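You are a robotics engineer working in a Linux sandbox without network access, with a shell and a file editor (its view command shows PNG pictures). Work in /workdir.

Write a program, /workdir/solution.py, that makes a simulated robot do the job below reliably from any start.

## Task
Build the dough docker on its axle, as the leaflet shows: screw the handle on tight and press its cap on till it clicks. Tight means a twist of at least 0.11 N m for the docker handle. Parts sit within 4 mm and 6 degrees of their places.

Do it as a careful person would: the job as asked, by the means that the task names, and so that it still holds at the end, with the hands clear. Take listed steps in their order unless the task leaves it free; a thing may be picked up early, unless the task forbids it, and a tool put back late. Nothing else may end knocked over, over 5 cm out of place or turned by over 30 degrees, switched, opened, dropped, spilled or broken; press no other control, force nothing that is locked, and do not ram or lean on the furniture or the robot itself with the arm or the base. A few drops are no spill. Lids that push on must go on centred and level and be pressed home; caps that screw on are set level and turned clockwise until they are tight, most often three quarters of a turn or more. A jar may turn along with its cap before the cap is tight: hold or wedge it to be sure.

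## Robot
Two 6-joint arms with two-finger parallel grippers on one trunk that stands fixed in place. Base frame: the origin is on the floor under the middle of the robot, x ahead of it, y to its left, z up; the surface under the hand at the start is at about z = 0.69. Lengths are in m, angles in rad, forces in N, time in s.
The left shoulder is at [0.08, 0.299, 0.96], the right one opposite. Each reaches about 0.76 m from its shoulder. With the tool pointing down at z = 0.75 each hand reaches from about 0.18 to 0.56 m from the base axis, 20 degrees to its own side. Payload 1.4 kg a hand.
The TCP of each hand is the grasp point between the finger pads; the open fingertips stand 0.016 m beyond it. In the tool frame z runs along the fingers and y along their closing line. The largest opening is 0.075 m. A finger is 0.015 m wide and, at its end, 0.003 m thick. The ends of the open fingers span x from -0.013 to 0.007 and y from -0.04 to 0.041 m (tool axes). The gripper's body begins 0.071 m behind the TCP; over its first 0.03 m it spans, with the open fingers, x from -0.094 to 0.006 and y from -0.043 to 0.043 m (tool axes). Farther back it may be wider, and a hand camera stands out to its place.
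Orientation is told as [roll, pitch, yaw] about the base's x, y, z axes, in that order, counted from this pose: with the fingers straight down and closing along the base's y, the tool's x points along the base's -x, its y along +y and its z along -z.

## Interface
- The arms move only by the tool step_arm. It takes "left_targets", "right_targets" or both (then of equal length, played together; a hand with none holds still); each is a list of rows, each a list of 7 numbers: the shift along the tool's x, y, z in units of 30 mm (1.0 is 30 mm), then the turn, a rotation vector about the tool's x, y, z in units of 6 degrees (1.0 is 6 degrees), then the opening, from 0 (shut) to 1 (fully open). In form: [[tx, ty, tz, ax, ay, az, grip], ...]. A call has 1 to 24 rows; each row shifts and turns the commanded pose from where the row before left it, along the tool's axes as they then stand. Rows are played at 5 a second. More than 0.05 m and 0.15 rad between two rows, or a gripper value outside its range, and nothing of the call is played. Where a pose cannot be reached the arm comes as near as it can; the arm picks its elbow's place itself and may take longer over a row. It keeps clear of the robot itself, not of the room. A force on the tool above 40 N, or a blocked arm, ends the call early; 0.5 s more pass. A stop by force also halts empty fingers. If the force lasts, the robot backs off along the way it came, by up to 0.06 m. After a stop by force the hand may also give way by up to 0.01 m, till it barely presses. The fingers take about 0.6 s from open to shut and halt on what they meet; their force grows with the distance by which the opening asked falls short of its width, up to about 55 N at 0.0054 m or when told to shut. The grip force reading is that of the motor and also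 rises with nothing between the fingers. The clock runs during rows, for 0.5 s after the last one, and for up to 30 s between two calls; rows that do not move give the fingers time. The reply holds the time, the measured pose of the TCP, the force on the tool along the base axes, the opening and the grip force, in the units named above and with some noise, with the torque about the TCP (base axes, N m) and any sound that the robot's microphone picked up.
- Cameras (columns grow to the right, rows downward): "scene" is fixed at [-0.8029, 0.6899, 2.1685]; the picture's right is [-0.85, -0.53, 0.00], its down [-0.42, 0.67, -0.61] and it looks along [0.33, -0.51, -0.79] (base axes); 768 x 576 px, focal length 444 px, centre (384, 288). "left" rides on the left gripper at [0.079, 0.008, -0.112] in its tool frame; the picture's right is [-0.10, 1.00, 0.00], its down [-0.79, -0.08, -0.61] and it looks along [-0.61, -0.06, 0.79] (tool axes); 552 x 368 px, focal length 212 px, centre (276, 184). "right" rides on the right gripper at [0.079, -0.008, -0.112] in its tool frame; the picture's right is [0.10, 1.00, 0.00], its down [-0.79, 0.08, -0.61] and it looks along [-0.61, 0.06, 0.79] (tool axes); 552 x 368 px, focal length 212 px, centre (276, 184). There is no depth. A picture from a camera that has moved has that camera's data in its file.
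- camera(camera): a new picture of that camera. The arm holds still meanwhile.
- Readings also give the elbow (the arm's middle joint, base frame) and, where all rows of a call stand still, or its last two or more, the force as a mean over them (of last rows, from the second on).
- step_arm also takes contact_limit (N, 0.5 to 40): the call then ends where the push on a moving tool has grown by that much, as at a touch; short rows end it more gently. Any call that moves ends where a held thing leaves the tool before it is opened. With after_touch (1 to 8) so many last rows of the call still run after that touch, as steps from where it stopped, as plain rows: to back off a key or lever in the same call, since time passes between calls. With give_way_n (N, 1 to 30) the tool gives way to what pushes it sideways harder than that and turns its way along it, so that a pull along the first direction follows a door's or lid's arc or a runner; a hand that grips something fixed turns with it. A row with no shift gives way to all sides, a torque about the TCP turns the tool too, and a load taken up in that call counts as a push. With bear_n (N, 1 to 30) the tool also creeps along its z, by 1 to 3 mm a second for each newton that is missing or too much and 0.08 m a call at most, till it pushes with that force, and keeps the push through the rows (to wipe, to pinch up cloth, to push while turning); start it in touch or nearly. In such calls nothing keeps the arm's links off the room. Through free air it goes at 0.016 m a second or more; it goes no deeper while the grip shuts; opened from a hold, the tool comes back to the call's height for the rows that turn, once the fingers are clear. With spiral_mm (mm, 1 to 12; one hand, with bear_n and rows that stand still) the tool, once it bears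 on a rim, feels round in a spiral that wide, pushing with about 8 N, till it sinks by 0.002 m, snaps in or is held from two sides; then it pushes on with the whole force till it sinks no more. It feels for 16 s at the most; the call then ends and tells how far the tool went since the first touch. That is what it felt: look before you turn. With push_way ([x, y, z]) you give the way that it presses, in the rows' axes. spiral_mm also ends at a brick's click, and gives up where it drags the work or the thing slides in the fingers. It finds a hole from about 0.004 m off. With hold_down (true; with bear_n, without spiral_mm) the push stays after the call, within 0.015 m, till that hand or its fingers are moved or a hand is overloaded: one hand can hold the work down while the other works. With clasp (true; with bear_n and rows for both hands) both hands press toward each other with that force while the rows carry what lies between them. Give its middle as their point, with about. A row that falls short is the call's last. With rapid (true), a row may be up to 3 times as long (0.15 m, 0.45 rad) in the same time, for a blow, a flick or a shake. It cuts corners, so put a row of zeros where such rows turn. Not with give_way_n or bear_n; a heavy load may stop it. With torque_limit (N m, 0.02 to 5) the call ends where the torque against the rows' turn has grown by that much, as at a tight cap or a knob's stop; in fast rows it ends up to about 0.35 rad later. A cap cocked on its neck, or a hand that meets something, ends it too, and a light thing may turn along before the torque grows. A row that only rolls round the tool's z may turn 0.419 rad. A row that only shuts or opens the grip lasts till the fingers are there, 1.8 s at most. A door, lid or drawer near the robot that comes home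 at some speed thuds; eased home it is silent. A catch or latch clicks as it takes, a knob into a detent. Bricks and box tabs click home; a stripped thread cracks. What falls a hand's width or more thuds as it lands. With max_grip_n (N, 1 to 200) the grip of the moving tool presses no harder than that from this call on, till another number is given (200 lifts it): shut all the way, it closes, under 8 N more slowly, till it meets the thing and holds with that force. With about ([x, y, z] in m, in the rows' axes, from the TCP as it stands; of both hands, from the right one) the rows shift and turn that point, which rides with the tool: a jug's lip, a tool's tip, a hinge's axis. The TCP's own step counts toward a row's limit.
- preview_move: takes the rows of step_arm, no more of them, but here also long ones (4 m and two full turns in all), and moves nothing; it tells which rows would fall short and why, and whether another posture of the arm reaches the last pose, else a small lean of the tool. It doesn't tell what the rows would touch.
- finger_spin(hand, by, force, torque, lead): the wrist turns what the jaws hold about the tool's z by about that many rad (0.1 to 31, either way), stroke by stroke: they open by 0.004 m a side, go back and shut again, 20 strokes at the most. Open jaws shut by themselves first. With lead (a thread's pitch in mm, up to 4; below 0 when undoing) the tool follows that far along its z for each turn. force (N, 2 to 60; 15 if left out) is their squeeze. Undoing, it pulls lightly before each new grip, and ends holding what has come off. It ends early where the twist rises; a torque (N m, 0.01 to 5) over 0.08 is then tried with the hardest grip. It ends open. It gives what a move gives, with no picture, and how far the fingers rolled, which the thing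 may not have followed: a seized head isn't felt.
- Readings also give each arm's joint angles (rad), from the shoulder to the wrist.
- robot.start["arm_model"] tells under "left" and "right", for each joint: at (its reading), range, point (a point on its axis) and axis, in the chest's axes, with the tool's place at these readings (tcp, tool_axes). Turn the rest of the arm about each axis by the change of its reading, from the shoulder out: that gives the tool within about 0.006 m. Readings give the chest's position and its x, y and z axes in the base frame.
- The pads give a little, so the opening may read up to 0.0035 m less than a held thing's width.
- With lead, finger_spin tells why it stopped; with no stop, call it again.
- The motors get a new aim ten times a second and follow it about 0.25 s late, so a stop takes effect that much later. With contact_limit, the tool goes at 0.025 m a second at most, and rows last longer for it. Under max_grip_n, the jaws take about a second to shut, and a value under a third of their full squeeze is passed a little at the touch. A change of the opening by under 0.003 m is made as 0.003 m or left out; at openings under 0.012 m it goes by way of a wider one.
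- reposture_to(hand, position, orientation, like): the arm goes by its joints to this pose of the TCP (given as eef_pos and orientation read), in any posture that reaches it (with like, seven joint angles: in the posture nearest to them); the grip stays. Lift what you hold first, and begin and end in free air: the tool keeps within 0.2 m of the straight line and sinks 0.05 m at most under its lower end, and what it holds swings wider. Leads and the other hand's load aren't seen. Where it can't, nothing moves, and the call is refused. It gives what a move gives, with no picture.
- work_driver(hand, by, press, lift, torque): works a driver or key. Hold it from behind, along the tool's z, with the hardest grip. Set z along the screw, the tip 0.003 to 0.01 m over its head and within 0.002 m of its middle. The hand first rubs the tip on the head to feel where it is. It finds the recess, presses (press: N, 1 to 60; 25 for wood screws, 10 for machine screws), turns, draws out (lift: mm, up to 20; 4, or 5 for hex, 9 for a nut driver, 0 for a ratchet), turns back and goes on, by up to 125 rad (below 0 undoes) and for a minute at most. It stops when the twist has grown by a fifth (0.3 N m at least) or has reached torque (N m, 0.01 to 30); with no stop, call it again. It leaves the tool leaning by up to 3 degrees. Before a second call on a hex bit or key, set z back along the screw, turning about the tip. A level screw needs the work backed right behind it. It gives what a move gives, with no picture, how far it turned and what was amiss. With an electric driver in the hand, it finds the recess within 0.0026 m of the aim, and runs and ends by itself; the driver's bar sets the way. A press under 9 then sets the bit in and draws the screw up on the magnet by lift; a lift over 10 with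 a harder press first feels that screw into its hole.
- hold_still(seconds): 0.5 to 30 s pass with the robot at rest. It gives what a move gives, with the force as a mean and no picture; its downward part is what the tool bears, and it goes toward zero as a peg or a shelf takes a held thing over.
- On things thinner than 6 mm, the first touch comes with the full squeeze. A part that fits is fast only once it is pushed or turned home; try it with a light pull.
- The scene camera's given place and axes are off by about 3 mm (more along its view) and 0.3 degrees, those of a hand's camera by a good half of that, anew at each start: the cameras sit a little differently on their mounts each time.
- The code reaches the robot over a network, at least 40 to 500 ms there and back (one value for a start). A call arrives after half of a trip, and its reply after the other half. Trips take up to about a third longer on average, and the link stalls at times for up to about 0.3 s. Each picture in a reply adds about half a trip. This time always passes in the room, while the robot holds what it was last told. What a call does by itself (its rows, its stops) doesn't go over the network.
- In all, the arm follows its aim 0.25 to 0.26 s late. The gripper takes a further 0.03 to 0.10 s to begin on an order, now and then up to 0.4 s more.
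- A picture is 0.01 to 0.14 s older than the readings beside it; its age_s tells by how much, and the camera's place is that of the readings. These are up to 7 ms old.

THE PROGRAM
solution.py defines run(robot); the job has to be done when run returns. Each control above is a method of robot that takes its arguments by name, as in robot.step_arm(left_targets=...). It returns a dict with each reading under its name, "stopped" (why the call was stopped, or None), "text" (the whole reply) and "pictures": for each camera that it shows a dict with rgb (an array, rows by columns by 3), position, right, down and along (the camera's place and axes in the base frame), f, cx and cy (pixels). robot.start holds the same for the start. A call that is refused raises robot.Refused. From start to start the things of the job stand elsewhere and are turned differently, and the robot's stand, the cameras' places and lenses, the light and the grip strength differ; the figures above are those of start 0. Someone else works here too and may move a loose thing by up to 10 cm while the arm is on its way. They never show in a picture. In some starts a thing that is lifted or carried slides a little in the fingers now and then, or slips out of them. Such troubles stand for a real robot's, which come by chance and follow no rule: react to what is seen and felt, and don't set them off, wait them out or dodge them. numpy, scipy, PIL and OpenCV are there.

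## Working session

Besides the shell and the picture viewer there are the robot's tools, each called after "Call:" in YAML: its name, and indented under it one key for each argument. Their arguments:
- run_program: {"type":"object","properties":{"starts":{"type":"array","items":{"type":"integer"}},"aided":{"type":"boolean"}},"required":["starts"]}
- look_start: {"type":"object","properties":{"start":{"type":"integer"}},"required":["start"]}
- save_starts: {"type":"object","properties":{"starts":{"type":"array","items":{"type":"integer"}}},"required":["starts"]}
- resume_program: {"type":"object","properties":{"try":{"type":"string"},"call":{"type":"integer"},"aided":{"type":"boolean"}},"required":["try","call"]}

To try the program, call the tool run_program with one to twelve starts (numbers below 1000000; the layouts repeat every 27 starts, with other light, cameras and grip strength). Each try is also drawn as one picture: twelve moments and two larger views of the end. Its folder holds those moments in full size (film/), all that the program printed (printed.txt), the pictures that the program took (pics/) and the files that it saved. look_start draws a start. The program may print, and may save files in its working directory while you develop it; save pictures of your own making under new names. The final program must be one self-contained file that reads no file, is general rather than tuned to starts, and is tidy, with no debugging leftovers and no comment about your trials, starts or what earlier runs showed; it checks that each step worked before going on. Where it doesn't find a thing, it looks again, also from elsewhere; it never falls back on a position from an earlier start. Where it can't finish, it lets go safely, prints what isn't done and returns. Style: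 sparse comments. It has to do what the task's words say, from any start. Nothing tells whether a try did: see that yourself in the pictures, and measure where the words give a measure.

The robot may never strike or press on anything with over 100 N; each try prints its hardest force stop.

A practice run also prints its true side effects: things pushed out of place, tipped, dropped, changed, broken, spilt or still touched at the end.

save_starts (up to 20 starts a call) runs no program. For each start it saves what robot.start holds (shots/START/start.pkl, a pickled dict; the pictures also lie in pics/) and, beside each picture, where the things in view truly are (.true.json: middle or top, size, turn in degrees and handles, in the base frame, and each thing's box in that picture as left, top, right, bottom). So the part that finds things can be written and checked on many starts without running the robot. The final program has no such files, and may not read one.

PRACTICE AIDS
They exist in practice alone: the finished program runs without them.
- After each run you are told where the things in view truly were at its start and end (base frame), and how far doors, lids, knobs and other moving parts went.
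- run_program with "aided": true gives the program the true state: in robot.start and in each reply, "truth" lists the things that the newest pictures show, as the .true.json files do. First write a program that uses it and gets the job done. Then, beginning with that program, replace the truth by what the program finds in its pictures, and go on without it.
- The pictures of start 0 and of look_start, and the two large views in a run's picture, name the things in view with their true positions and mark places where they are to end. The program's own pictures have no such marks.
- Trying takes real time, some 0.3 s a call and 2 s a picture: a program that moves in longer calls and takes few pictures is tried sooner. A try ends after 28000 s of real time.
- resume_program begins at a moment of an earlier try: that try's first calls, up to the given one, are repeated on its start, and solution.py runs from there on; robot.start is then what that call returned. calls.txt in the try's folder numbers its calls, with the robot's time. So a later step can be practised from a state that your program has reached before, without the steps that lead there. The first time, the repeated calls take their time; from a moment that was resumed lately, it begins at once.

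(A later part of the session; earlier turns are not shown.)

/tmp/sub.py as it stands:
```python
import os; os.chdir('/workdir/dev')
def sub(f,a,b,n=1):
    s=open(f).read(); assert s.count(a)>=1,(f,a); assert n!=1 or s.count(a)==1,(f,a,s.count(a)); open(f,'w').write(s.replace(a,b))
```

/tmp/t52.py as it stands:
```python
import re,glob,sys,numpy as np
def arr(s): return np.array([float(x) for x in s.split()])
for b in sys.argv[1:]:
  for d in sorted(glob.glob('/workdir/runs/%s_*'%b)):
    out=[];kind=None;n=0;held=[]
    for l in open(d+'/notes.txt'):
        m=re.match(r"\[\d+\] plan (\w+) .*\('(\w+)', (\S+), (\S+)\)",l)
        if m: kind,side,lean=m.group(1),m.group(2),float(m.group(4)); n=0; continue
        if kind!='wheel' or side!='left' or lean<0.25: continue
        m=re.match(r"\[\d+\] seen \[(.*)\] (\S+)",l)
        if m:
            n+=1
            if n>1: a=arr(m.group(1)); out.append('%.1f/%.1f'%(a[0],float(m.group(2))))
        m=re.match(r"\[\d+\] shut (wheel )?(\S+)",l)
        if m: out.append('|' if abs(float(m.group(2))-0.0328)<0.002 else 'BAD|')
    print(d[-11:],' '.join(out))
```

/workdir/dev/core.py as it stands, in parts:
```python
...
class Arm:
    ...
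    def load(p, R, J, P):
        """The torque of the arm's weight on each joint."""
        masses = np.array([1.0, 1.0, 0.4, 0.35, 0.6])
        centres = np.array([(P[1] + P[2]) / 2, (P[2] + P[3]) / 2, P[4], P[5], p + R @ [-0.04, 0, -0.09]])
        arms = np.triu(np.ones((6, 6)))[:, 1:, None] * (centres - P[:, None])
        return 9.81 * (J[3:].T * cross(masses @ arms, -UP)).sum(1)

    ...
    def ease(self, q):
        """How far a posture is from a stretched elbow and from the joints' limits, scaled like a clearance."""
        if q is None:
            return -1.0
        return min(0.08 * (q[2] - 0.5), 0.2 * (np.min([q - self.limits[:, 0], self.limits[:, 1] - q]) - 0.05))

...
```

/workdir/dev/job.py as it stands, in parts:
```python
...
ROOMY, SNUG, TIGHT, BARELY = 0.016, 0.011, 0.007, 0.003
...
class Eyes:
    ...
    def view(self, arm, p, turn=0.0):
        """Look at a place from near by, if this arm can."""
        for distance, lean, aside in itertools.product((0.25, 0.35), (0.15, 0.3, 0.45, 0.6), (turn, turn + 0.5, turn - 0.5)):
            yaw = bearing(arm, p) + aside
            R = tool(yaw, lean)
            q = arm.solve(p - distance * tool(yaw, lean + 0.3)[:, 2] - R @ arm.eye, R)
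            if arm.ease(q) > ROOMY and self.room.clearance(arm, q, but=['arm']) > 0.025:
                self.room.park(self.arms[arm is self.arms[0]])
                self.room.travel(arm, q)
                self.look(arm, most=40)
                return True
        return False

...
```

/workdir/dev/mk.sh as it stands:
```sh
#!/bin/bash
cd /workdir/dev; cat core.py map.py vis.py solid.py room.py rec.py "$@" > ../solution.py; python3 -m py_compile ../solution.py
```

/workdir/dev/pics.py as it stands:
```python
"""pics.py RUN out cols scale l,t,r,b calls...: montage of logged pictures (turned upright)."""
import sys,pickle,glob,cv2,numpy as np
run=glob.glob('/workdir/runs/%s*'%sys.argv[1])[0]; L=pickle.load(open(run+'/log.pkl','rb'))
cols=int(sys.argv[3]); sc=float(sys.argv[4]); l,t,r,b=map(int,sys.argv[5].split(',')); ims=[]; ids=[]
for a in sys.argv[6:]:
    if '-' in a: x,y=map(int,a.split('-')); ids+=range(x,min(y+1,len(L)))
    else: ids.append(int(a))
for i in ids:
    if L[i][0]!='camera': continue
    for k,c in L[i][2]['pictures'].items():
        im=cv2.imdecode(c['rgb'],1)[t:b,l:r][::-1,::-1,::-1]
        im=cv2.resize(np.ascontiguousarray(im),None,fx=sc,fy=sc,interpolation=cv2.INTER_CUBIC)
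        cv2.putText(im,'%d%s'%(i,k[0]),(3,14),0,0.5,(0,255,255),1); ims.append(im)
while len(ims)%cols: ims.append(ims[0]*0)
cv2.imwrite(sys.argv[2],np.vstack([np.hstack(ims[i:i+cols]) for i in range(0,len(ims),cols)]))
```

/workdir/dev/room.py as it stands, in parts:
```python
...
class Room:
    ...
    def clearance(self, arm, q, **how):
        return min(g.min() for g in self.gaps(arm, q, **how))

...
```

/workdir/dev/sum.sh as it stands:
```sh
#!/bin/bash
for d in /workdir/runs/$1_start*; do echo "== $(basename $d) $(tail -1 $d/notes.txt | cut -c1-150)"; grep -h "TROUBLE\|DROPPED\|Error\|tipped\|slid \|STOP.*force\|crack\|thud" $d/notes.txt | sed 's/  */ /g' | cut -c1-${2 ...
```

```bash
cd /workdir; cat dev/map.py dev/solid.py dev/rec.py
```

```text
class Picture:
    """A hand camera's picture with the pose that the arm's model gives for it."""

    FINGER = np.array([[.0045, 0, .017], [-.002, 0, .017], [.0045, .003, .017], [.005, .011, -.012], [.005, 0, -.012],
                       [-.016, 0, -.008], [-.016, .011, -.008], [.005, .028, -.034], [.005, 0, -.06],
                       [-.012, .038, -.06], [-.06, 0, -.06], [.005, .02, -.06]])

    def __init__(self, shot, arm, q):
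        self.rgb = shot['rgb'].astype(np.float32)
        self.f, self.centre = shot['f'], np.array([shot['cx'], shot['cy']]) - 0.5
        self.arm, self.q, self.play = arm, q, arm.play.copy()
        self.seen, self.settled = [], False
        self.place()
        self.free = self.unmasked(arm.width)

    @cached_property
    def edges(self):
        light = np.log(self.rgb + 8)
        return np.tanh((light - smooth(light, self.free, 2.5)) / 0.15) * self.free[..., None]

    @cached_property
    def slopes(self):
        fields = np.dstack([np.log(self.rgb + 8).mean(2), 2 * warmth(self.rgb)])
        return np.dstack(np.gradient(cv2.GaussianBlur(fields, (0, 0), 0.6), axis=(1, 0)))

    def forget(self):
        self.rgb = self.edges = self.slopes = self.free = None

    def place(self):
        self.tcp, self.tool, self.J, self.p, self.R, self.terms = self.arm.model(self.q, self.play)

    def unmasked(self, width):
        mask = np.zeros(self.rgb.shape[:2], np.uint8)
        for sign in (-1, 1):
            uv = self.pixels(self.tcp + ((self.FINGER + [0, width / 2, 0]) * [1, sign, 1]) @ self.tool.T)
            for part in (uv[:7], uv[3:]):
                cv2.fillConvexPoly(mask, cv2.convexHull(np.round(part).astype(np.int32)), 1)
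        mask[255:, 105:460] = 1
        return cv2.dilate(mask, np.ones((7, 7), np.uint8)) == 0

    def hide(self, points):
        if ((points - self.p) @ self.R[:, 2]).min() > 0.01:
            hull = cv2.convexHull(np.round(np.clip(self.pixels(points), -9999, 9999)).astype(np.int32))
            self.free = cv2.fillConvexPoly(self.free.astype(np.uint8), hull, 0) > 0

    def pixels(self, points):
        X = (np.asarray(points) - self.p) @ self.R
        return self.centre + self.f * X[..., :2] / np.maximum(X[..., 2:], 1e-3)

    def rays(self, uv):
        uv = (np.asarray(uv, float) - self.centre) / self.f
        return np.concatenate([uv, np.ones_like(uv[..., :1])], -1) @ self.R.T

    def hit(self, uv, z):
        d = self.rays(uv)
        return self.p + d * ((z - self.p[2]) / d[..., 2:])

    def shows(self, points):
        u, v = np.moveaxis(np.round(self.pixels(points)).astype(int), -1, 0)
        height, width = self.free.shape
        inside = (u >= 0) & (u < width) & (v >= 0) & (v < height)
        return inside & self.free[v % height, u % width]

    def warmth_at(self, points):
        u, v = np.moveaxis(np.round(self.pixels(points)).astype(int), -1, 0)
        height, width = self.free.shape
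        return warmth(self.rgb[v % height, u % width])


class Mark:
    """A thing's place in the map."""

    def __init__(self, kind, p, spread):
        self.kind, self.p = kind, np.array(p, float)
        self.prior, self.spread = self.p.copy(), np.array(spread, float)
        self.here, self.up, self.spin, self.hits, self.failures = True, np.eye(3), 0.0, 0, 0


class Touch:
    """A point of the tool that bears on something of known height."""

    def __init__(self, arm, point, z):
        self.arm, self.q, self.play, self.point, self.z = arm, arm.q, arm.play.copy(), point, z

    def excess(self):
        """How much too high the arm's model has the point, and how that changes with its terms."""
        p, R, *_, terms = self.arm.model(self.q, self.play)
        return (p + R @ self.point)[2] - self.z, np.r_[UP, cross(R @ self.point, UP)] @ terms[:, :-6]


class Map:
    """Fits both arms' error terms and all marks to every picture and touch so far."""

    JITTER = 0.0012

    def __init__(self, arms):
        self.arms, self.marks, self.pictures, self.touches = arms, [], [], []
        self.cover = np.eye(2 * Arm.TERMS)

    def add(self, kind, p, spread=(0.05, 0.05, 2e-4)):
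        mark = Mark(kind, p, spread)
        mark.column = len(self.cover)
        self.marks.append(mark)
        self.cover = np.pad(self.cover, (0, 3))
        self.cover[-3:, -3:] = np.diag(mark.spread ** 2)
        return mark

    def of(self, kind):
        return [m for m in self.marks if m.kind == kind and m.here]

    def record(self, picture, mark, find):
        picture.seen.append((mark, find.uv, 0.6 if mark.kind in SOLIDS else 0.1 + 0.55 * find.misfit))
        mark.hits += 1
        if mark.kind in PERIODS:
            mark.spin = find.spin

    def keep(self, picture):
        self.pictures.append(picture)
        for old in self.pictures[-21:-20]:
            old.forget()
        self.adjust(3 if len(self.pictures) < 15 else 1)

    def feel(self, touch):
        """Take a touch in, unless it is far off; returns the height that the model still has too much there."""
        if abs(touch.excess()[0]) > 0.008:
            return 0.0
        self.touches.append(touch)
        self.adjust(2)
        return touch.excess()[0]

    def expect(self, picture, marks):
        """Pixels of the marks, their change with all unknowns, and the scatter from the joints' jitter."""
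        P = np.array([m.p for m in marks])
        X = (P - picture.p) @ picture.R
        D = picture.f / X[:, 2, None, None] * (picture.R.T[:2] - X[:, :2, None] / X[:, 2, None, None] * picture.R[:, 2])
        by_twist = np.concatenate([-D, cross(D, (P - picture.tcp)[:, None])], 2).reshape(-1, 6)
        A = np.zeros((2 * len(marks), len(self.cover)))
        first = self.arms.index(picture.arm) * Arm.TERMS
        A[:, first:first + Arm.TERMS] = by_twist @ picture.terms
        for i, mark in enumerate(marks):
            A[2 * i:2 * i + 2, mark.column:mark.column + 3] = D[i]
        jitter = self.JITTER * by_twist @ picture.J
        return picture.pixels(P).ravel(), A, jitter @ jitter.T

    def adjust(self, rounds=1):
        for _ in range(rounds):
            spread = np.concatenate([np.ones(2 * Arm.TERMS)] + [m.spread for m in self.marks])
            H = np.diag(spread ** -2.0)
            g = -np.concatenate([a.theta for a in self.arms] + [m.p - m.prior for m in self.marks]) / spread ** 2
            for picture in self.pictures:
                if not picture.seen:
                    continue
                picture.place()
                marks, uv, sigma = zip(*picture.seen)
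                expected, A, jitter = self.expect(picture, marks)
                error, noise = np.ravel(uv) - expected, np.repeat(sigma, 2) ** 2
                rest = noise * np.linalg.solve(jitter + np.diag(noise), error)
                picture.error = error
                if picture.settled:
                    noise = noise * np.repeat(1 + (rest ** 2 / noise).reshape(-1, 2).sum(1) / 8, 2)
                picture.settled = True
                weighted = np.linalg.solve(jitter + np.diag(noise), A).T
                H += weighted @ A
                g += weighted @ error
            for touch in self.touches:
                excess, row = touch.excess()
                terms = self.arms.index(touch.arm) * Arm.TERMS + np.arange(len(row))
                weighted = row / (0.0005 ** 2 + excess ** 2 / 16)
                H[np.ix_(terms, terms)] += np.outer(weighted, row)
                g[terms] -= weighted * excess
            self.cover = np.linalg.inv(H)
            step = self.cover @ g
            for i, arm in enumerate(self.arms):
                arm.theta = arm.theta + step[i * Arm.TERMS:(i + 1) * Arm.TERMS]
            for mark in self.marks:
                mark.p += step[mark.column:mark.column + 3]
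        for picture in self.pictures[-20:]:
            picture.place()

    def match(self, picture, finds):
        """Pairs of find and mark that agree with one another and with what is known."""
        marks = [m for m in self.marks if m.here and (m.p - picture.p) @ picture.R[:, 2] > 0.03]
        if not marks or not finds:
            return {}
        expected, A, jitter = self.expect(picture, marks)
        cover = A @ self.cover @ A.T + 4 * jitter + np.eye(len(A))
        uv = np.array([f.uv for f in finds])
        alike = np.array([[f.kind == m.kind for m in marks] for f in finds])
        index = np.arange(len(marks))

        def gaps(mean, cover, allowed):
            blocks = cover.reshape(len(marks), 2, len(marks), 2)[index, :, index]
            d = uv[:, None] - mean.reshape(-1, 2)
            return np.where(allowed, np.einsum('fmi,mij,fmj->fm', d, np.linalg.inv(blocks), d), np.inf)

        def grow(i, j):
            mean, C, allowed, pairs, score = expected, cover, alike.copy(), {}, 0.0
            gap = gaps(mean, C, allowed)
            while gap[i, j] < 25:
                pairs[i], score = marks[j], score + 30 - gap[i, j]
                allowed[i], allowed[:, j] = False, False
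                two = slice(2 * j, 2 * j + 2)
                gain = C[:, two] @ np.linalg.inv(C[two, two])
                mean, C = mean + gain @ (uv[i] - mean[two]), C - gain @ C[two] + 1e-6 * np.eye(len(C))
                gap = gaps(mean, C, allowed)
                i, j = np.unravel_index(gap.argmin(), gap.shape)
            return score, pairs

        first = gaps(expected, cover, alike)
        seeds = [np.unravel_index(k, first.shape) for k in np.argsort(first, axis=None)[:12]]
        return max((grow(i, j) for i, j in seeds), key=lambda result: result[0])[1]


def square(half, corner, heights):
    return np.array([np.sqrt(2) * (half - corner) * heading(a) + corner * heading(a + b) + z * UP
                     for a in np.pi / 4 + np.arange(4) * np.pi / 2 for b in np.linspace(-1, 1, 4) * np.pi / 4 for z in heights])


# Convex pieces from the top down, each with the weight of its outline.
SOLIDS = {
    'handle': [(circle(0.0076, [0.035]), 1), (circle(0.0076, [0.035, 0.027]), 1), (square(0.0126, 0.0062, [0.027]), 1),
               (square(0.0126, 0.0062, [0.027, -0.029]), 1), (circle(0.012, [-0.029, -0.035]), 0.7)],
    'tip': [(np.vstack([circle(0.003, [0]), circle(0.004, [-0.002, -0.012])]), 3), (circle(0.0048, [-0.012, -0.04]), 1)],
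    'block': [(circle(0.0048, [0.16, 0.0275]), 1), (circle(0.0125, [0.0275]), 1), (square(0.038, 0.0005, [0]), 0.5),
              (square(0.038, 0.0005, [0, -0.045]), 1)]}
SOLIDS['rod'], SOLIDS['mounted'] = SOLIDS['block'][:2], SOLIDS['handle']


def contour(picture, kind, p, axes):
    """Pixels, normals and weights along the visible outlines of a solid's pieces."""
    samples, fronts = [], []
    for points, weight in SOLIDS[kind][::1 if (picture.p - p) @ axes[:, 2] > 0 else -1]:
        uv = picture.pixels(p + points @ axes.T)
        hull = uv[cv2.convexHull(uv.astype(np.float32), returnPoints=False)[:, 0]]
        edges = np.vstack([hull[1:], hull[:1]]) - hull
        lengths = norm(edges) + 1e-9
        inward, ends = edges[:, ::-1] * [-1, 1] / lengths[:, None], np.cumsum(lengths)
        along = (np.arange(60) + 0.5) / 60 * ends[-1]
        k = np.searchsorted(ends, along)
        at = hull[k] + edges[k] * (1 - (ends[k] - along) / lengths[k])[:, None]
        shown = np.full(60, weight * ends[-1])
        for normals, offsets in fronts:
            shown *= np.clip(-(at @ normals.T - offsets).min(1) - 0.2, 0, 1)
        fronts.append((inward, (inward * hull).sum(1)))
        samples.append(np.column_stack([at, inward[k], shown]))
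    samples = np.vstack(samples).astype(np.float32)
    return samples[samples[:, 4] > 0]


def edginess(picture, samples, shifts, faint=0.04):
    """For each shift, how well the picture's edges run along the contour: 0 to 1."""
    uv = (samples[:, :2] + shifts[:, None]).astype(np.float32)
    slopes = cv2.remap(picture.slopes, uv, None, cv2.INTER_CUBIC if len(shifts) == 1 else cv2.INTER_LINEAR)
    normal, other = samples[:, 2], samples[:, 3]
    a, b, c, d = np.moveaxis(slopes, -1, 0)
    across = np.square(a * normal + c * other) + np.square(b * normal + d * other)
    sharp = np.sqrt(across) / (np.sqrt(3 * (a * a + b * b + c * c + d * d) - 2 * across) + faint)
    free = cv2.remap(picture.free.view(np.uint8), uv, None, cv2.INTER_NEAREST)
    return np.where(free, sharp, 0.02 / (0.02 + faint)) @ samples[:, 4] / samples[:, 4].sum()


class Outline:
    """A solid fitted to a picture's edges near p: level, or with a hinge sliding along its axis and tipping about p."""

    def __init__(self, picture, kind, p, up=np.eye(3), reach=0.004, spin=None, hinge=None):
        self.kind, still = kind, np.zeros((1, 2))
        span = int(reach * picture.f / norm(p - picture.p)) + 1
        shifts = np.mgrid[-span:span + 1, -span:span + 1].reshape(2, -1).T
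        shifts = shifts[norm(shifts) <= span]

        def pose(v):
            axes = up if hinge is None else rot(0.04 * v[3] * hinge) @ up
            normal = axes[:, 2] if hinge is None else cross(axes[:, 2], hinge)
            ray = picture.rays(picture.pixels(p) + v[:2])
            return picture.p + ray * ((p - picture.p) @ normal) / (ray @ normal), axes, 0.1 * v[2]

        def score(v, shifts=still, faint=0.15):
            at, axes, turn = pose(v)
            self.samples = contour(picture, kind, at, axes @ rot([0, 0, turn]))
            return edginess(picture, self.samples, shifts, faint)

        tries = []
        for turn, tip in itertools.product(np.arange(8) * np.pi / 16 if spin is None else [spin], [0] if hinge is None else range(-8, 9)):
            scores = score(np.r_[0, 0, turn / 0.1, tip], shifts, 0.04)
            tries.append((scores.max(), np.r_[shifts[scores.argmax()], turn / 0.1, tip]))
        free = np.eye(4)[[True, True, spin is None, hinge is not None]]
        ways = [a + b for a, b in itertools.combinations([0 * free[0], *free, *-free], 2) if (a + b).any()]
        results = []
        for _, v in sorted(tries, key=lambda t: -t[0])[:2]:
            best = score(v)[0]
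            for step in (0.8, 0.3, 0.1):
                for _ in range(8):
                    better, moved = max(((score(v + step * way)[0], v + step * way) for way in ways), key=lambda t: t[0])
                    if better <= best:
                        break
                    best, v = better, moved
            results.append((best, v))
        v = max(results, key=lambda t: t[0])[1]
        self.p, self.up, self.spin = pose(v)
        self.misfit, self.uv = 1 - score(v, faint=0.04)[0], picture.pixels(self.p)


def scan(pictures, kind, z, wood, taken=(), up=np.eye(3)):
    """Where a solid, wooden at these points, stands out best in all the pictures together, and by how much."""
    cell, tile = 0.003, 20
    places = np.stack(np.meshgrid(0.12 + cell * np.arange(200), -0.6 + cell * np.arange(440), [z]), -1)[:, :, 0]
    total, count, strange = np.zeros((3, *places.shape[:2]), np.float32)
    for picture in pictures:
        shown = picture.shows(places) & (norm(places - picture.p) < 0.6)
        scores = np.zeros_like(total)
        for row, column in itertools.product(range(0, 440, tile), range(0, 200, tile)):
            box = np.s_[row:row + tile, column:column + tile]
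            if shown[box].any():
                here = places[box][shown[box]]
                samples = contour(picture, kind, here.mean(0), up)[::3]
                scores[box][shown[box]] = edginess(picture, samples, picture.pixels(here) - picture.pixels(here.mean(0)))
        scores = cv2.dilate(scores, np.ones((3, 3), np.uint8))[..., None]
        total += shown * (scores - smooth(scores, shown, 6))[..., 0]
        count += shown
        strange += shown * (picture.shows(places[:, :, None] + wood) & (picture.warmth_at(places[:, :, None] + wood) < 0.3)).mean(2)
    total = cv2.GaussianBlur(total / (count + 2), (0, 0), 0.8)
    total[strange > 0.2 * count] = 0
    for p, radius in taken:
        total[norm(places[..., :2] - p[:2]) < radius] = 0
    return places.reshape(-1, 3)[total.argmax()], total.max()


import pickle, time
class Rec:
    def __init__(s, robot):
        s._r=robot; s.start=robot.start; s.Refused=robot.Refused; s.log=[('start',{},robot.start)]; s.n=0; s.out=open('notes.txt','w')
    def __getattr__(s,n):
        f=getattr(s._r,n)
        def g(**kw):
            r=f(**kw); s.n+=1; k=dict(r)
            if r.get('pictures'):
                k['pictures']={a:dict(c,rgb=cv2.imencode('.png',c['rgb'])[1]) for a,c in r['pictures'].items()}
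            if 'truth' in r and r['truth']: s.truth=r['truth']
            s.log.append((n,kw,k))
            if r.get('stopped'): s.note('STOP',n,r['stopped'])
            extra=[l for l in r.get('text','').split('\n') if l and not l.startswith(('clock','left_','right_','chest','left joints','right joints'))]
            extra=[l for l in extra if any(w in l for w in ('heard','short','stopped','left the','meet'))]
            if extra and n!='camera': s.note('TEXT',n,' | '.join(extra))
            return r
        return g
    def note(s,*a):
        with np.printoptions(precision=4,suppress=True,linewidth=200):
            print('[%d]'%s.n,*[round(float(x),4) if isinstance(x,(float,np.floating)) else x for x in a],file=s.out,flush=True)
    def truth_near(s,p):
        T=s.__dict__.get('truth') or s.start.get('truth')
        if not T: return ''
        t=min(T,key=lambda t:norm(p-t['centre']))
        return 'TRUE %s d=%s yaw %s tilt %s'%(t['name'].split()[-1],((p-t['centre'])*1e3).round(1),t['yaw'],t['tilt'])
    def save(s):
        pickle.dump(s.log,open('log.pkl','wb'))
```

```bash
cd /workdir && PYTHONPATH=/tmp python3 - <<'E'
from sub import *
sub('job.py',"if arm.ease(q) > ROOMY and self.room.clearance(arm, q, but=['arm']) > 0.025:","if arm.ease(q) > ROOMY and q[0] < 1.1 and self.room.clearance(arm, q, but=['arm']) > 0.025:")
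E
dev/mk.sh job.py
```

```text
(no output)
```

Call:
run_program:
  starts: [39,46,47,12,20,19]
  aided: true

```text
start 39: the program ran to its end; ended at 2038 s after 868 calls; force stops 0; side effects: none; picture: runs/031_start39/film.png
truly, at the start (base frame, m): end flange middle [0.254, 0.225, 0.706], turned -90.0 degrees; pin wheel middle [0.481, 0.341, 0.706], turned -160.0 degrees; spacer ring middle [0.469, 0.08, 0.706], turned -56.0 degrees; pin wheel middle [0.246, 0.465, 0.706], turned -57.0 degrees; spacer ring middle [0.459, 0.01, 0.706], turned -22.0 degrees; pin wheel middle [0.513, 0.531, 0.706], turned 25.0 degrees; spacer ring middle [0.474, -0.06, 0.706], turned 12.0 degrees; pin wheel middle [0.523, 0.443, 0.706], turned 174.0 degrees; spacer ring middle [0.397, 0.068, 0.706], turned -27.0 degrees; pin wheel middle [0.349, 0.428, 0.706], turned -21.0 degrees; spacer ring middle [0.379, 0.0, 0.706], turned 80.0 degrees; pin wheel middle [0.339, 0.547, 0.706], turned 73.0 degrees; spacer ring middle [0.394, -0.07, 0.706], turned 114.0 degrees; pin wheel middle [0.2, 0.344, 0.706], turned -20.0 degrees; end flange middle [0.254, 0.145, 0.706], turned 148.0 degrees; docker handle middle [0.434, -0.135, 0.737], turned -90.0 degrees
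truly, at the end (base frame, m): end flange middle [0.359, 0.189, 0.898], turned -130.0 degrees; pin wheel middle [0.359, 0.19, 0.788], turned 152.0 degrees; pin wheel middle [0.359, 0.189, 0.872], turned -148.0 degrees; pin wheel middle [0.358, 0.189, 0.855], turned -60.0 degrees; pin wheel middle [0.359, 0.189, 0.822], turned 119.0 degrees; pin wheel middle [0.358, 0.189, 0.805], turned -84.0 degrees; pin wheel middle [0.359, 0.189, 0.839], turned 4.0 degrees; pin wheel middle [0.359, 0.189, 0.889], turned -177.0 degrees; end flange middle [0.359, 0.189, 0.779], turned 171.0 degrees; docker handle middle [0.359, 0.19, 0.942], turned 23.0 degrees; handle cap middle [0.359, 0.19, 0.975], turned 99.0 degrees; docker axle middle [0.359, 0.19, 0.81], turned -90.0 degrees; floured tray middle [0.449, -0.464, 0.707], turned -90.0 degrees; long wooden board middle [0.359, 0.19, 0.718], turned -90.0 degrees

start 46: the program ran to its end; ended at 1762 s after 819 calls; force stops 0; side effects: none; picture: runs/031_start46/film.png
truly, at the start (base frame, m): end flange middle [0.254, 0.175, 0.706], turned -90.0 degrees; pin wheel middle [0.244, 0.34, 0.706], turned -160.0 degrees; spacer ring middle [0.469, 0.03, 0.706], turned -56.0 degrees; pin wheel middle [0.541, 0.414, 0.706], turned -45.0 degrees; spacer ring middle [0.459, -0.04, 0.706], turned -22.0 degrees; pin wheel middle [0.282, 0.426, 0.706], turned 117.0 degrees; spacer ring middle [0.474, -0.11, 0.706], turned 12.0 degrees; pin wheel middle [0.497, 0.209, 0.706], turned 12.0 degrees; spacer ring middle [0.407, -0.005, 0.706], turned -26.0 degrees; pin wheel middle [0.384, 0.365, 0.706], turned 63.0 degrees; spacer ring middle [0.379, -0.05, 0.706], turned 80.0 degrees; pin wheel middle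 [0.424, 0.472, 0.706], turned 60.0 degrees; spacer ring middle [0.394, -0.12, 0.706], turned 114.0 degrees; pin wheel middle [0.301, 0.538, 0.706], turned 10.0 degrees; end flange middle [0.254, 0.095, 0.706], turned 148.0 degrees; docker handle middle [0.434, -0.185, 0.737], turned -90.0 degrees
truly, at the end (base frame, m): end flange middle [0.359, 0.14, 0.898], turned -65.0 degrees; pin wheel middle [0.359, 0.14, 0.889], turned -179.0 degrees; pin wheel middle [0.359, 0.14, 0.805], turned -88.0 degrees; pin wheel middle [0.359, 0.14, 0.872], turned 149.0 degrees; pin wheel middle [0.359, 0.14, 0.788], turned -28.0 degrees; pin wheel middle [0.359, 0.14, 0.839], turned 3.0 degrees; pin wheel middle [0.359, 0.14, 0.822], turned 2.0 degrees; pin wheel middle [0.359, 0.14, 0.855], turned -89.0 degrees; end flange middle [0.359, 0.14, 0.779], turned -172.0 degrees; docker handle middle [0.359, 0.14, 0.942], turned 16.0 degrees; handle cap middle [0.359, 0.14, 0.975], turned -157.0 degrees; floured tray middle [0.46, -0.506, 0.707], turned -87.0 degrees; docker axle middle [0.359, 0.14, 0.81], turned -90.0 degrees

start 47: the program ran to its end; ended at 1847 s after 855 calls; force stops 0; side effects: none; picture: runs/031_start47/film.png
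truly, at the start (base frame, m): end flange middle [0.304, 0.175, 0.706], turned -90.0 degrees; pin wheel middle [0.376, 0.24, 0.706], turned 0.0 degrees; spacer ring middle [0.519, 0.03, 0.706], turned -56.0 degrees; spacer ring middle [0.509, -0.04, 0.706], turned -22.0 degrees; pin wheel middle [0.585, 0.514, 0.706], turned 170.0 degrees; spacer ring middle [0.524, -0.11, 0.706], turned 12.0 degrees; pin wheel middle [0.236, 0.251, 0.706], turned -90.0 degrees; spacer ring middle [0.396, 0.034, 0.706], turned -153.0 degrees; pin wheel middle [0.398, 0.377, 0.706], turned 166.0 degrees; spacer ring middle [0.429, -0.05, 0.706], turned 80.0 degrees; pin wheel middle [0.357, 0.54, 0.706], turned 56.0 degrees; spacer ring middle [0.444, -0.12, 0.706], turned 114.0 degrees; pin wheel middle [0.282, 0.376, 0.706], turned -42.0 degrees; end flange middle [0.304, 0.095, 0.706], turned 148.0 degrees; docker handle middle [0.484, -0.185, 0.737], turned -90.0 degrees; handle cap middle [0.486, 0.128, 0.708], turned -16.0 degrees
truly, at the end (base frame, m): end flange middle [0.409, 0.14, 0.779], turned -89.0 degrees; pin wheel middle [0.409, 0.14, 0.805], turned 69.0 degrees; pin wheel middle [0.409, 0.14, 0.822], turned -31.0 degrees; pin wheel middle [0.409, 0.14, 0.856], turned 92.0 degrees; pin wheel middle [0.409, 0.14, 0.872], turned -117.0 degrees; pin wheel middle [0.409, 0.14, 0.788], turned 118.0 degrees; pin wheel middle [0.409, 0.14, 0.839], turned -25.0 degrees; pin wheel middle [0.409, 0.14, 0.889], turned 4.0 degrees; end flange middle [0.409, 0.14, 0.898], turned 156.0 degrees; docker handle middle [0.409, 0.14, 0.942], turned 21.0 degrees; handle cap middle [0.409, 0.14, 0.975], turned -132.0 degrees; floured tray middle [0.496, -0.528, 0.707], turned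 -90.0 degrees; docker axle middle [0.409, 0.14, 0.81], turned -90.0 degrees

start 12: the program ran to its end; ended at 2580 s after 1330 calls; force stops 1, the hardest at 45 N; side effects: none; picture: runs/031_start12/film.png
truly, at the start (base frame, m): end flange middle [0.254, 0.225, 0.706], turned -90.0 degrees; pin wheel middle [0.481, 0.341, 0.706], turned -160.0 degrees; spacer ring middle [0.469, 0.08, 0.706], turned -56.0 degrees; pin wheel middle [0.246, 0.465, 0.706], turned -57.0 degrees; spacer ring middle [0.459, 0.01, 0.706], turned -22.0 degrees; pin wheel middle [0.513, 0.531, 0.706], turned 25.0 degrees; spacer ring middle [0.474, -0.06, 0.706], turned 12.0 degrees; pin wheel middle [0.523, 0.443, 0.706], turned 174.0 degrees; spacer ring middle [0.397, 0.068, 0.706], turned -27.0 degrees; pin wheel middle [0.349, 0.428, 0.706], turned -21.0 degrees; spacer ring middle [0.379, 0.0, 0.706], turned 80.0 degrees; pin wheel middle [0.339, 0.547, 0.706], turned 73.0 degrees; spacer ring middle [0.394, -0.07, 0.706], turned 114.0 degrees; pin wheel middle [0.2, 0.344, 0.706], turned -20.0 degrees; end flange middle [0.254, 0.145, 0.706], turned 148.0 degrees; docker handle middle [0.434, -0.135, 0.737], turned -90.0 degrees
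truly, at the end (base frame, m): end flange middle [0.462, 0.25, 0.706], turned -52.0 degrees; pin wheel middle [0.371, 0.184, 0.788], turned 152.0 degrees; spacer ring middle [0.372, 0.184, 0.797], turned -86.0 degrees; spacer ring middle [0.371, 0.184, 0.83], turned -69.0 degrees; pin wheel middle [0.372, 0.185, 0.856], turned -60.0 degrees; pin wheel middle [0.372, 0.184, 0.822], turned 116.0 degrees; pin wheel middle [0.371, 0.184, 0.805], turned -81.0 degrees; spacer ring middle [0.372, 0.184, 0.814], turned 80.0 degrees; pin wheel middle [0.371, 0.184, 0.839], turned 3.0 degrees; end flange middle [0.372, 0.185, 0.779], turned 159.0 degrees; docker handle middle [0.445, -0.141, 0.737], turned -90.0 degrees; floured tray middle [0.449, -0.464, 0.707], turned -90.0 degrees; docker axle middle [0.371, 0.185, 0.81], turned -90.0 degrees; long wooden board middle [0.371, 0.184, 0.718], turned -90.0 degrees

start 20: the program ran to its end; ended at 1843 s after 863 calls; force stops 0; side effects: none; picture: runs/031_start20/film.png
truly, at the start (base frame, m): end flange middle [0.304, 0.175, 0.706], turned -90.0 degrees; pin wheel middle [0.376, 0.24, 0.706], turned 0.0 degrees; spacer ring middle [0.519, 0.03, 0.706], turned -56.0 degrees; pin wheel middle [0.588, 0.433, 0.706], turned 20.0 degrees; spacer ring middle [0.509, -0.04, 0.706], turned -22.0 degrees; pin wheel middle [0.585, 0.514, 0.706], turned 170.0 degrees; spacer ring middle [0.524, -0.11, 0.706], turned 12.0 degrees; pin wheel middle [0.236, 0.251, 0.706], turned -90.0 degrees; spacer ring middle [0.396, 0.034, 0.706], turned -153.0 degrees; pin wheel middle [0.398, 0.377, 0.706], turned 166.0 degrees; spacer ring middle [0.429, -0.05, 0.706], turned 80.0 degrees; pin wheel middle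 [0.357, 0.54, 0.706], turned 56.0 degrees; spacer ring middle [0.444, -0.12, 0.706], turned 114.0 degrees; pin wheel middle [0.282, 0.376, 0.706], turned -42.0 degrees; end flange middle [0.304, 0.095, 0.706], turned 148.0 degrees; docker handle middle [0.484, -0.185, 0.737], turned -90.0 degrees
truly, at the end (base frame, m): end flange middle [0.408, 0.14, 0.779], turned -66.0 degrees; pin wheel middle [0.408, 0.14, 0.788], turned -30.0 degrees; pin wheel middle [0.409, 0.14, 0.822], turned -29.0 degrees; pin wheel middle [0.409, 0.14, 0.856], turned 89.0 degrees; pin wheel middle [0.409, 0.14, 0.872], turned -119.0 degrees; pin wheel middle [0.409, 0.14, 0.805], turned 118.0 degrees; pin wheel middle [0.409, 0.14, 0.839], turned -31.0 degrees; pin wheel middle [0.409, 0.14, 0.889], turned 151.0 degrees; end flange middle [0.409, 0.14, 0.898], turned 152.0 degrees; docker handle middle [0.409, 0.14, 0.942], turned 21.0 degrees; handle cap middle [0.409, 0.14, 0.975], turned -15.0 degrees; floured tray middle [0.496, -0.528, 0.707], turned -90.0 degrees; docker axle middle [0.409, 0.14, 0.81], turned -90.0 degrees

start 19: the program ran to its end; ended at 1741 s after 810 calls; force stops 0; side effects: none; picture: runs/031_start19/film.png
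truly, at the start (base frame, m): end flange middle [0.254, 0.175, 0.706], turned -90.0 degrees; pin wheel middle [0.244, 0.34, 0.706], turned -160.0 degrees; spacer ring middle [0.469, 0.03, 0.706], turned -56.0 degrees; pin wheel middle [0.541, 0.414, 0.706], turned -45.0 degrees; spacer ring middle [0.459, -0.04, 0.706], turned -22.0 degrees; pin wheel middle [0.282, 0.426, 0.706], turned 117.0 degrees; spacer ring middle [0.474, -0.11, 0.706], turned 12.0 degrees; pin wheel middle [0.497, 0.209, 0.706], turned 12.0 degrees; spacer ring middle [0.407, -0.005, 0.706], turned -26.0 degrees; pin wheel middle [0.384, 0.365, 0.706], turned 63.0 degrees; spacer ring middle [0.379, -0.05, 0.706], turned 80.0 degrees; pin wheel middle [0.424, 0.472, 0.706], turned 60.0 degrees; spacer ring middle [0.394, -0.12, 0.706], turned 114.0 degrees; pin wheel middle [0.301, 0.538, 0.706], turned 10.0 degrees; end flange middle [0.254, 0.095, 0.706], turned 148.0 degrees; docker handle middle [0.434, -0.185, 0.737], turned -90.0 degrees
truly, at the end (base frame, m): end flange middle [0.358, 0.14, 0.779], turned -66.0 degrees; pin wheel middle [0.359, 0.14, 0.889], turned -177.0 degrees; pin wheel middle [0.359, 0.14, 0.822], turned -88.0 degrees; pin wheel middle [0.359, 0.14, 0.872], turned 151.0 degrees; pin wheel middle [0.359, 0.14, 0.788], turned -26.0 degrees; pin wheel middle [0.359, 0.14, 0.805], turned -7.0 degrees; pin wheel middle [0.359, 0.14, 0.839], turned 1.0 degrees; pin wheel middle [0.359, 0.14, 0.856], turned -90.0 degrees; end flange middle [0.359, 0.14, 0.898], turned -164.0 degrees; docker handle middle [0.359, 0.14, 0.942], turned 17.0 degrees; handle cap middle [0.359, 0.14, 0.975], turned -174.0 degrees; floured tray middle [0.46, -0.505, 0.707], turned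 -87.0 degrees; docker axle middle [0.359, 0.14, 0.81], turned -90.0 degrees
```

```bash
cd /workdir; dev/sum.sh 031 150 30; python3 /tmp/t52.py 031
```

```text
== 031_start12 [1330] END ['thread a flange', 'set the handle on', 'tighten it', 'press the cap on']
[93] TEXT step_arm heard: thud | stopped in row 22 (left hand): the held thing left the tool; the commanded pose is now the measured one
[93] TROUBLE the flange slipped out of the fingers
[189] TEXT step_arm heard: thud | stopped in row 13 (left hand): the held thing left the tool; the commanded pose is now the measured one
[189] TROUBLE the spacer slipped out of the fingers
[389] TROUBLE the spacer is not where it was
[502] slid TRUE wheel d=[118.5 -1.7 0.5] yaw -24.0 tilt 0
[521] slid TRUE wheel d=[70.1 -1.9 0.5] yaw -24.0 tilt 0
[537] slid TRUE wheel d=[55.7 27.6 0.5] yaw -57.0 tilt 0
[665] slid TRUE wheel d=[42.4 52. 0.5] yaw -28.0 tilt 0
[716] STOP step_arm stopped in row 13 (left hand): the force on the tool passed its limit at 45 N (the readings are from after the stop); the commande
[820] TROUBLE the flange does not go on
[905] TROUBLE the flange does not go on
[928] TEXT step_arm heard: thud | stopped in row 8 (left hand): the held thing left the tool; the commanded pose is now the measured one
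[928] TROUBLE the flange slipped out of the fingers
[1000] TROUBLE the flange does not go on
[1081] TROUBLE the flange does not go on
[1158] TROUBLE the flange does not go on
[1237] TROUBLE the flange does not go on
[1319] TROUBLE the flange does not go on
== 031_start19 [810] END []
[520] slid TRUE wheel d=[16.1 2. 0.5] yaw -158.0 tilt 0
[774] TROUBLE the cap is not where it was
== 031_start20 [863] END []
[416] slid TRUE wheel d=[ 19.5 -36.7 0.5] yaw -91.0 tilt 0
[436] slid TRUE wheel d=[ -4.7 -18.6 0.5] yaw -82.0 tilt 0
[580] slid TRUE wheel d=[ 55.5 -27.9 0.5] yaw -43.0 tilt 0
[788] slid TRUE flange d=[ 71.2 -101. -71. ] yaw -69.0 tilt 0
== 031_start39 [868] END []
[343] TROUBLE the spacer slipped out of the fingers
[467] TEXT step_arm heard: thud | stopped in row 14 (left hand): the held thing left the tool; the commanded pose is now the measured one
[467] TROUBLE the wheel slipped out of the fingers
[550] slid TRUE wheel d=[ 81.9 113.4 0.5] yaw -22.0 tilt 0
[565] slid TRUE wheel d=[63.9 2.3 0.6] yaw -16.0 tilt 0
== 031_start46 [819] END []
[293] TROUBLE the wheel is not where it was
[513] slid TRUE wheel d=[18.8 -1.2 0.5] yaw -158.0 tilt 0
== 031_start47 [855] END []
[73] TROUBLE the wheel is not where it was
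[422] slid TRUE wheel d=[ -5.7 -18.9 0.5] yaw -81.0 tilt 0
[570] slid TRUE wheel d=[ 38.2 -19.5 0.5] yaw -36.0 tilt 0
[784] TROUBLE the cap is not where it was
[807] slid TRUE flange d=[ 71.9 -103. -71. ] yaw -92.0 tilt 0
031_start12 | | | | | 0.9/-0.9 1.9/-1.7 | 2.4/-0.2 |
031_start19 | | | | | -2.5/1.7 -2.1/1.7 0.6/-0.7 | |
031_start20 | | | | 3.5/-1.3 | | |
031_start39 | | | | | 1.0/0.4 | | |
031_start46 | | | | | 2.1/-0.0 | |
031_start47 | | | | | | |
```

```bash
cd /workdir; grep -n "^\[\(6[5-9][0-9]\|7[0-4][0-9]\)\]" runs/031_start12/notes.txt | cut -c1-260 | sed 's/  */ /g'
```

```text
612:[650] stacked spacer 1.0 TRUE ring d=[ 3.3 -4. 0.5] yaw -115.0 tilt 0
613:[650] plan wheel [0.2988 0.3414 0.7066] 0.0082 ('left', -1.2241, 0.3)
614:[650] slide plan [0.2988 0.3414 0.7066] 0.022 ('left', array([ 0., 0., -1.]), array([ 0.045 , 0.0779, -0.0001]))
615:[652] solid block 0.5606 [ 0.9 -0.3]
616:[652] target 0.2857 (np.True_, array([0.484 , 0.2486]))
617:[652] look left 3 3 0.565
618:[654] target 0.3436 (np.True_, array([-0.1664, 0.6784]))
619:[654] look left 3 3 1.3518
620:[658] hook slant 0.96 drift 0.23 (-0.5 -22.9 22.6) (-0.2 -0.4 8.6) 10.5/0,0/0.3/[-5.4] 6.3/2,0/1.7/[-5.2] 6.0/19,0/8.4/[-0.4]
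621:[658] hooked [-2.2739 -0.3907 -0.9992] [0.1 0.3 8.4] TRUE wheel d=[ 5.4 -2.9 0.6] yaw -24.0 tilt 0
622:[659] target 0.3802 (np.True_, array([ 0.06 , -0.2831]))
623:[659] look left 3 3 1.5842
624:[659] hooked seen [-2.1838 -0.512 0. ]
625:[661] drawn [-8.095 -5.9661 -9.6357] [-1.1 -2.7 2.6]
626:[665] solid block 0.6103 [-2.2 -1.4]
627:[665] new wheel [0.307 0.3641 0.7065] 0.2902
628:[665] look left 2 2 0.432
629:[665] slid TRUE wheel d=[42.4 52. 0.5] yaw -28.0 tilt 0
630:[665] plan wheel [0.3075 0.364 0.7065] 0.0117 ('left', -1.2834, 0.3)
631:[668] solid block 0.6386 [-4. -0.4]
632:[668] target 0.376 (np.True_, array([0.7446, 0.1703]))
633:[668] look left 3 1 0.2872
634:[677] land slant 0.95 drift 0.95 (1.4 -4.9 5.4) (1.4 -0.1 0.2) 13.0/0,-1/-0.5/[-0.6] 10.9/1,-3/1.1/[-1.1] 8.9/2,-5/0.9/[-0.5] 7.2/0,-2/1.1/[-0.4] 7.1/6,-2/1.6/[-0.6] 7.0/11,-2/3.6/[-0.8] 6.7/16,-2/6.0/[-0.7]
635:[677] landed [-1.6212 0.8136 8.7426] tip 0.2 [-0.1 0.4 6. ] TRUE wheel d=[ 6.1 -3.1 -0.5] yaw -28.0 tilt 0
636:[680] target 0.4931 (np.True_, array([-0.0316, -0.1084]))
637:[680] look left 3 1 0.0384
638:[685] land (0.0 0.0 0.0) (-0.1 0.0 3.6) slant 0.97 drift 0.97 (1.6 0.3 7.7) (1.5 0.6 7.7) (0.3 0.3 7.8) 10.9/2,0/1.6/[-4.1] 8.7/12,0/5.2/[-1.9] 8.4/19,0/7.9/[-0.3]
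639:[685] landed [-0.3499 1.8241 6.1081] tip 0.9 [-0.2 0.4 7.9] TRUE wheel d=[ 1.9 -4.2 -0.5] yaw -28.0 tilt 2
640:[686] target 0.5746 (np.True_, array([0.5255, 0.4651]))
641:[686] look left 2 1 0.0302
642:[686] seen [-0.476 -1.4304 6.0871] 0.8516 aim 0.4167
643:[692] land slant 1.03 drift 1.03 (2.3 0.7 0.9) (0.8 1.4 7.7) (0.9 -0.3 7.2) (0.1 -0.3 7.2) 9.5/0,0/0.4/[-4.8] 7.0/10,0/5.0/[-1.4] 6.7/19,0/6.5/[0.6]
644:[692] landed [0.0513 1.2099 4.9589] tip -0.2 [-0.9 -0.4 6.5] TRUE wheel d=[ 2.6 -7.1 -0.5] yaw -25.0 tilt 3
645:[693] target 0.6167 (np.True_, array([ 0.9987, -0.1075]))
646:[693] look left 2 1 0.5531
647:[693] seen [ 2.4329 -2.2969 4.9686] -0.2407 aim 1.9167
648:[694] shut 0.0325 [-0.0809 -2.4834 4.7412] [-0.2 -0.8 9.1]
649:[696] held 0.5372 [-0.7371 -0.1249 0. ] 0.0 0.2742 w 0.0322 TRUE wheel d=[ 5.1 -2.9 -0.3] yaw -28.0 tilt 1
650:[696] middle left 0.7232
651:[696] solid block 0.5834 [-1. -0.5]
652:[696] look left 1 0 
653:[699] held 0.5854 [-0.303 0.2154 -0. ] 0.0 0.2629 w 0.0322 TRUE wheel d=[ 3.4 -4.4 0.2] yaw -1.0 tilt 1
654:[699] middle left 0.7977
655:[699] look left 1 1 0.042
656:[701] held 0.6196 [-0.0338 -0.035 -0. ] 0.0 0.2605 w 0.0322 TRUE wheel d=[ 3.1 -4.3 0.7] yaw -1.0 tilt 1
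657:[701] middle left 0.8172
658:[701] look left 1 1 0.1682
659:[704] hover (0, 0) [0.3624 0.186 0.9189] TRUE wheel d=[ 3.4 -3. 5. ] yaw -81.0 tilt 0
660:[707] mate (0.5 1.3 8.3) (0.5 1.2 8.3) (0.5 1.1 8.1) (0.5 1.0 8.1) 11.8/0,0/0.6/[-0.7] 4.3/0,0/0.7/[-1.0] -1.6/0,0/-0.8/[-0.8]
661:[708] lower 0.896 [1.8058 0.0022 1.7643] [ 0.6 -1.2 0.7]
662:[711] stacked wheel 0.0 TRUE wheel d=[ 3.4 -4. 1. ] yaw -1.0 tilt 0
663:[711] plan flange [0.2574 0.2227 0.7064] 0.0142 ('left', -1.173, 0.38)
664:[715] solid block 0.519 [-2.1 -4.3]
665:[715] target 0.5694 (np.True_, array([-5.3407, -7.8118]))
666:[715] look left 4 2 1.8319
667:[716] STOP step_arm stopped in row 13 (left hand): the force on the tool passed its limit at 45 N (the readings are from after the stop); the commanded pose is now the measured one
668:[716] TEXT step_arm stopped in row 13 (left hand): the force on the tool passed its limit at 45 N (the readings are from after the stop); the commanded pose is now the measured one
669:[729] land slant 0.75 drift 0.62 (-16.8 24.7 50.6) (4.4 -15.4 -7.5) (1.9 3.2 -0.2) (-0.1 -1.0 -1.2) 16.1/1,-2/0.7/[-0.7] 13.7/0,1/1.5/[0.3] 11.3/1,-2/1.4/[-1.7] 9.4/3,-6/1.3/[-1.0] 8.8/2,-3/0.3/[0.7] 7.9/4,-3/3.3/[-1.0] 7.8/9,-3/3.7/[-1.0] 7.3/12,-3/8.1/[-
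670:[729] landed [0.2036 0.3929 6.4343] tip 7.7 [-1.1 1.6 9.8] TRUE flange d=[-12.3 6.6 -0.7] yaw -90.0 tilt 1
671:[730] target 0.5258 (np.True_, array([11.6664, 8.4486]))
672:[730] unmatched target
673:[730] look left 1 0 
674:[730] touch 7.6874
675:[730] seen [-4.7256 -9.4495 -1.2496] 3.7989
676:[740] land slant 1.36 drift 1.14 (-1.4 -1.6 -8.2) (-1.0 -0.2 -0.3) (-0.1 -0.3 -0.3) 17.0/0,1/0.9/[-0.6] 14.9/2,-1/1.3/[-1.6] 12.9/3,-3/0.3/[-0.4] 10.2/0,-1/1.3/[-0.4] 8.2/0,1/0.9/[0.1] 7.5/3,1/1.6/[-1.1] 7.5/9,1/4.0/[-1.3] 7.4/14,1/6.7/[-1.4]
677:[740] landed [-0.0606 0.2082 -4.6492] tip 0.3 [0.3 1.8 6.7] TRUE flange d=[-1.1 7.6 7.7] yaw -90.0 tilt 0
678:[741] target 0.4965 (np.True_, array([12.7566, 8.7204]))
679:[741] unmatched target
680:[741] look left 1 0 
681:[741] seen [-12.5897 0.6554 2.7394] 0.2865
682:[748] land slant 1.31 drift 1.09 (10.9 -4.3 -4.7) (2.1 -0.5 -0.4) (-0.2 -0.6 -0.5) 10.5/4,-2/0.5/[0.2] 8.1/3,-2/0.8/[-1.0] 7.4/4,0/1.9/[-1.8] 7.4/10,-0/7.2/[-1.9] 7.3/15,-2/7.2/[-1.9]
683:[748] landed [-0.2052 -0.3442 2.7358] tip 0.3 [-1.9 1.7 7.2] TRUE flange d=[ 3.7 -3.9 0.3] yaw -90.0 tilt 0
684:[749] target 0.4978 (np.True_, array([14.6763, 9.3242]))
685:[749] unmatched target
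686:[749] look left 1 0 
687:[749] seen [ 0.2889 -0.5353 2.7328] 0.263
```

```bash
cd /workdir; python3 dev/pics.py 031_start12 /tmp/v148.png 2 1.5 0,0,552,368 711 715 730 741; python3 - <<'E'
import pickle,numpy as np
L=pickle.load(open('runs/031_start12/log.pkl','rb'))
np.set_printoptions(precision=4,suppress=True,linewidth=200)
for i in range(709,731):
    n,kw,r=L[i]
    rows=kw.get('left_targets') or kw.get('right_targets') or []
    print(i,n,len(rows),np.array(r['left_eef_pos']),np.array(r['left_orientation']),np.array(r['left_contact_force']),np.array(r['left_joint angles']), r['left_width'])
    if r.get('truth'):
        print('    ',[(t['name'],np.round(t['centre'],4).tolist()) for t in r['truth'] if 'axle' in t['name'] or 'flange' in t['name'] or 'board' in t['name']])
E
```

```text
709 step_arm 2 [0.3611 0.1931 0.9122] [-0.133 -0.225 -0.751] [-1.3 -0.3 -0.1] [ 0.288  0.227  0.     1.829  0.942  1.353 -0.463] 0.0403
     [('end flange', [0.254, 0.225, 0.706]), ('end flange', [0.36, 0.19, 0.779])]
710 step_arm 12 [0.326  0.2268 0.9289] [-0.135 -0.23  -0.747] [ 1.1 -0.2  1.1] [ 0.208  0.054  0.     1.958  0.998  1.337 -0.539] 0.0403
     [('end flange', [0.254, 0.225, 0.706]), ('end flange', [0.36, 0.19, 0.779])]Traceback (most recent call last):
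  File "<stdin>", line 7, in <module>
KeyError: 'left_eef_pos'
```

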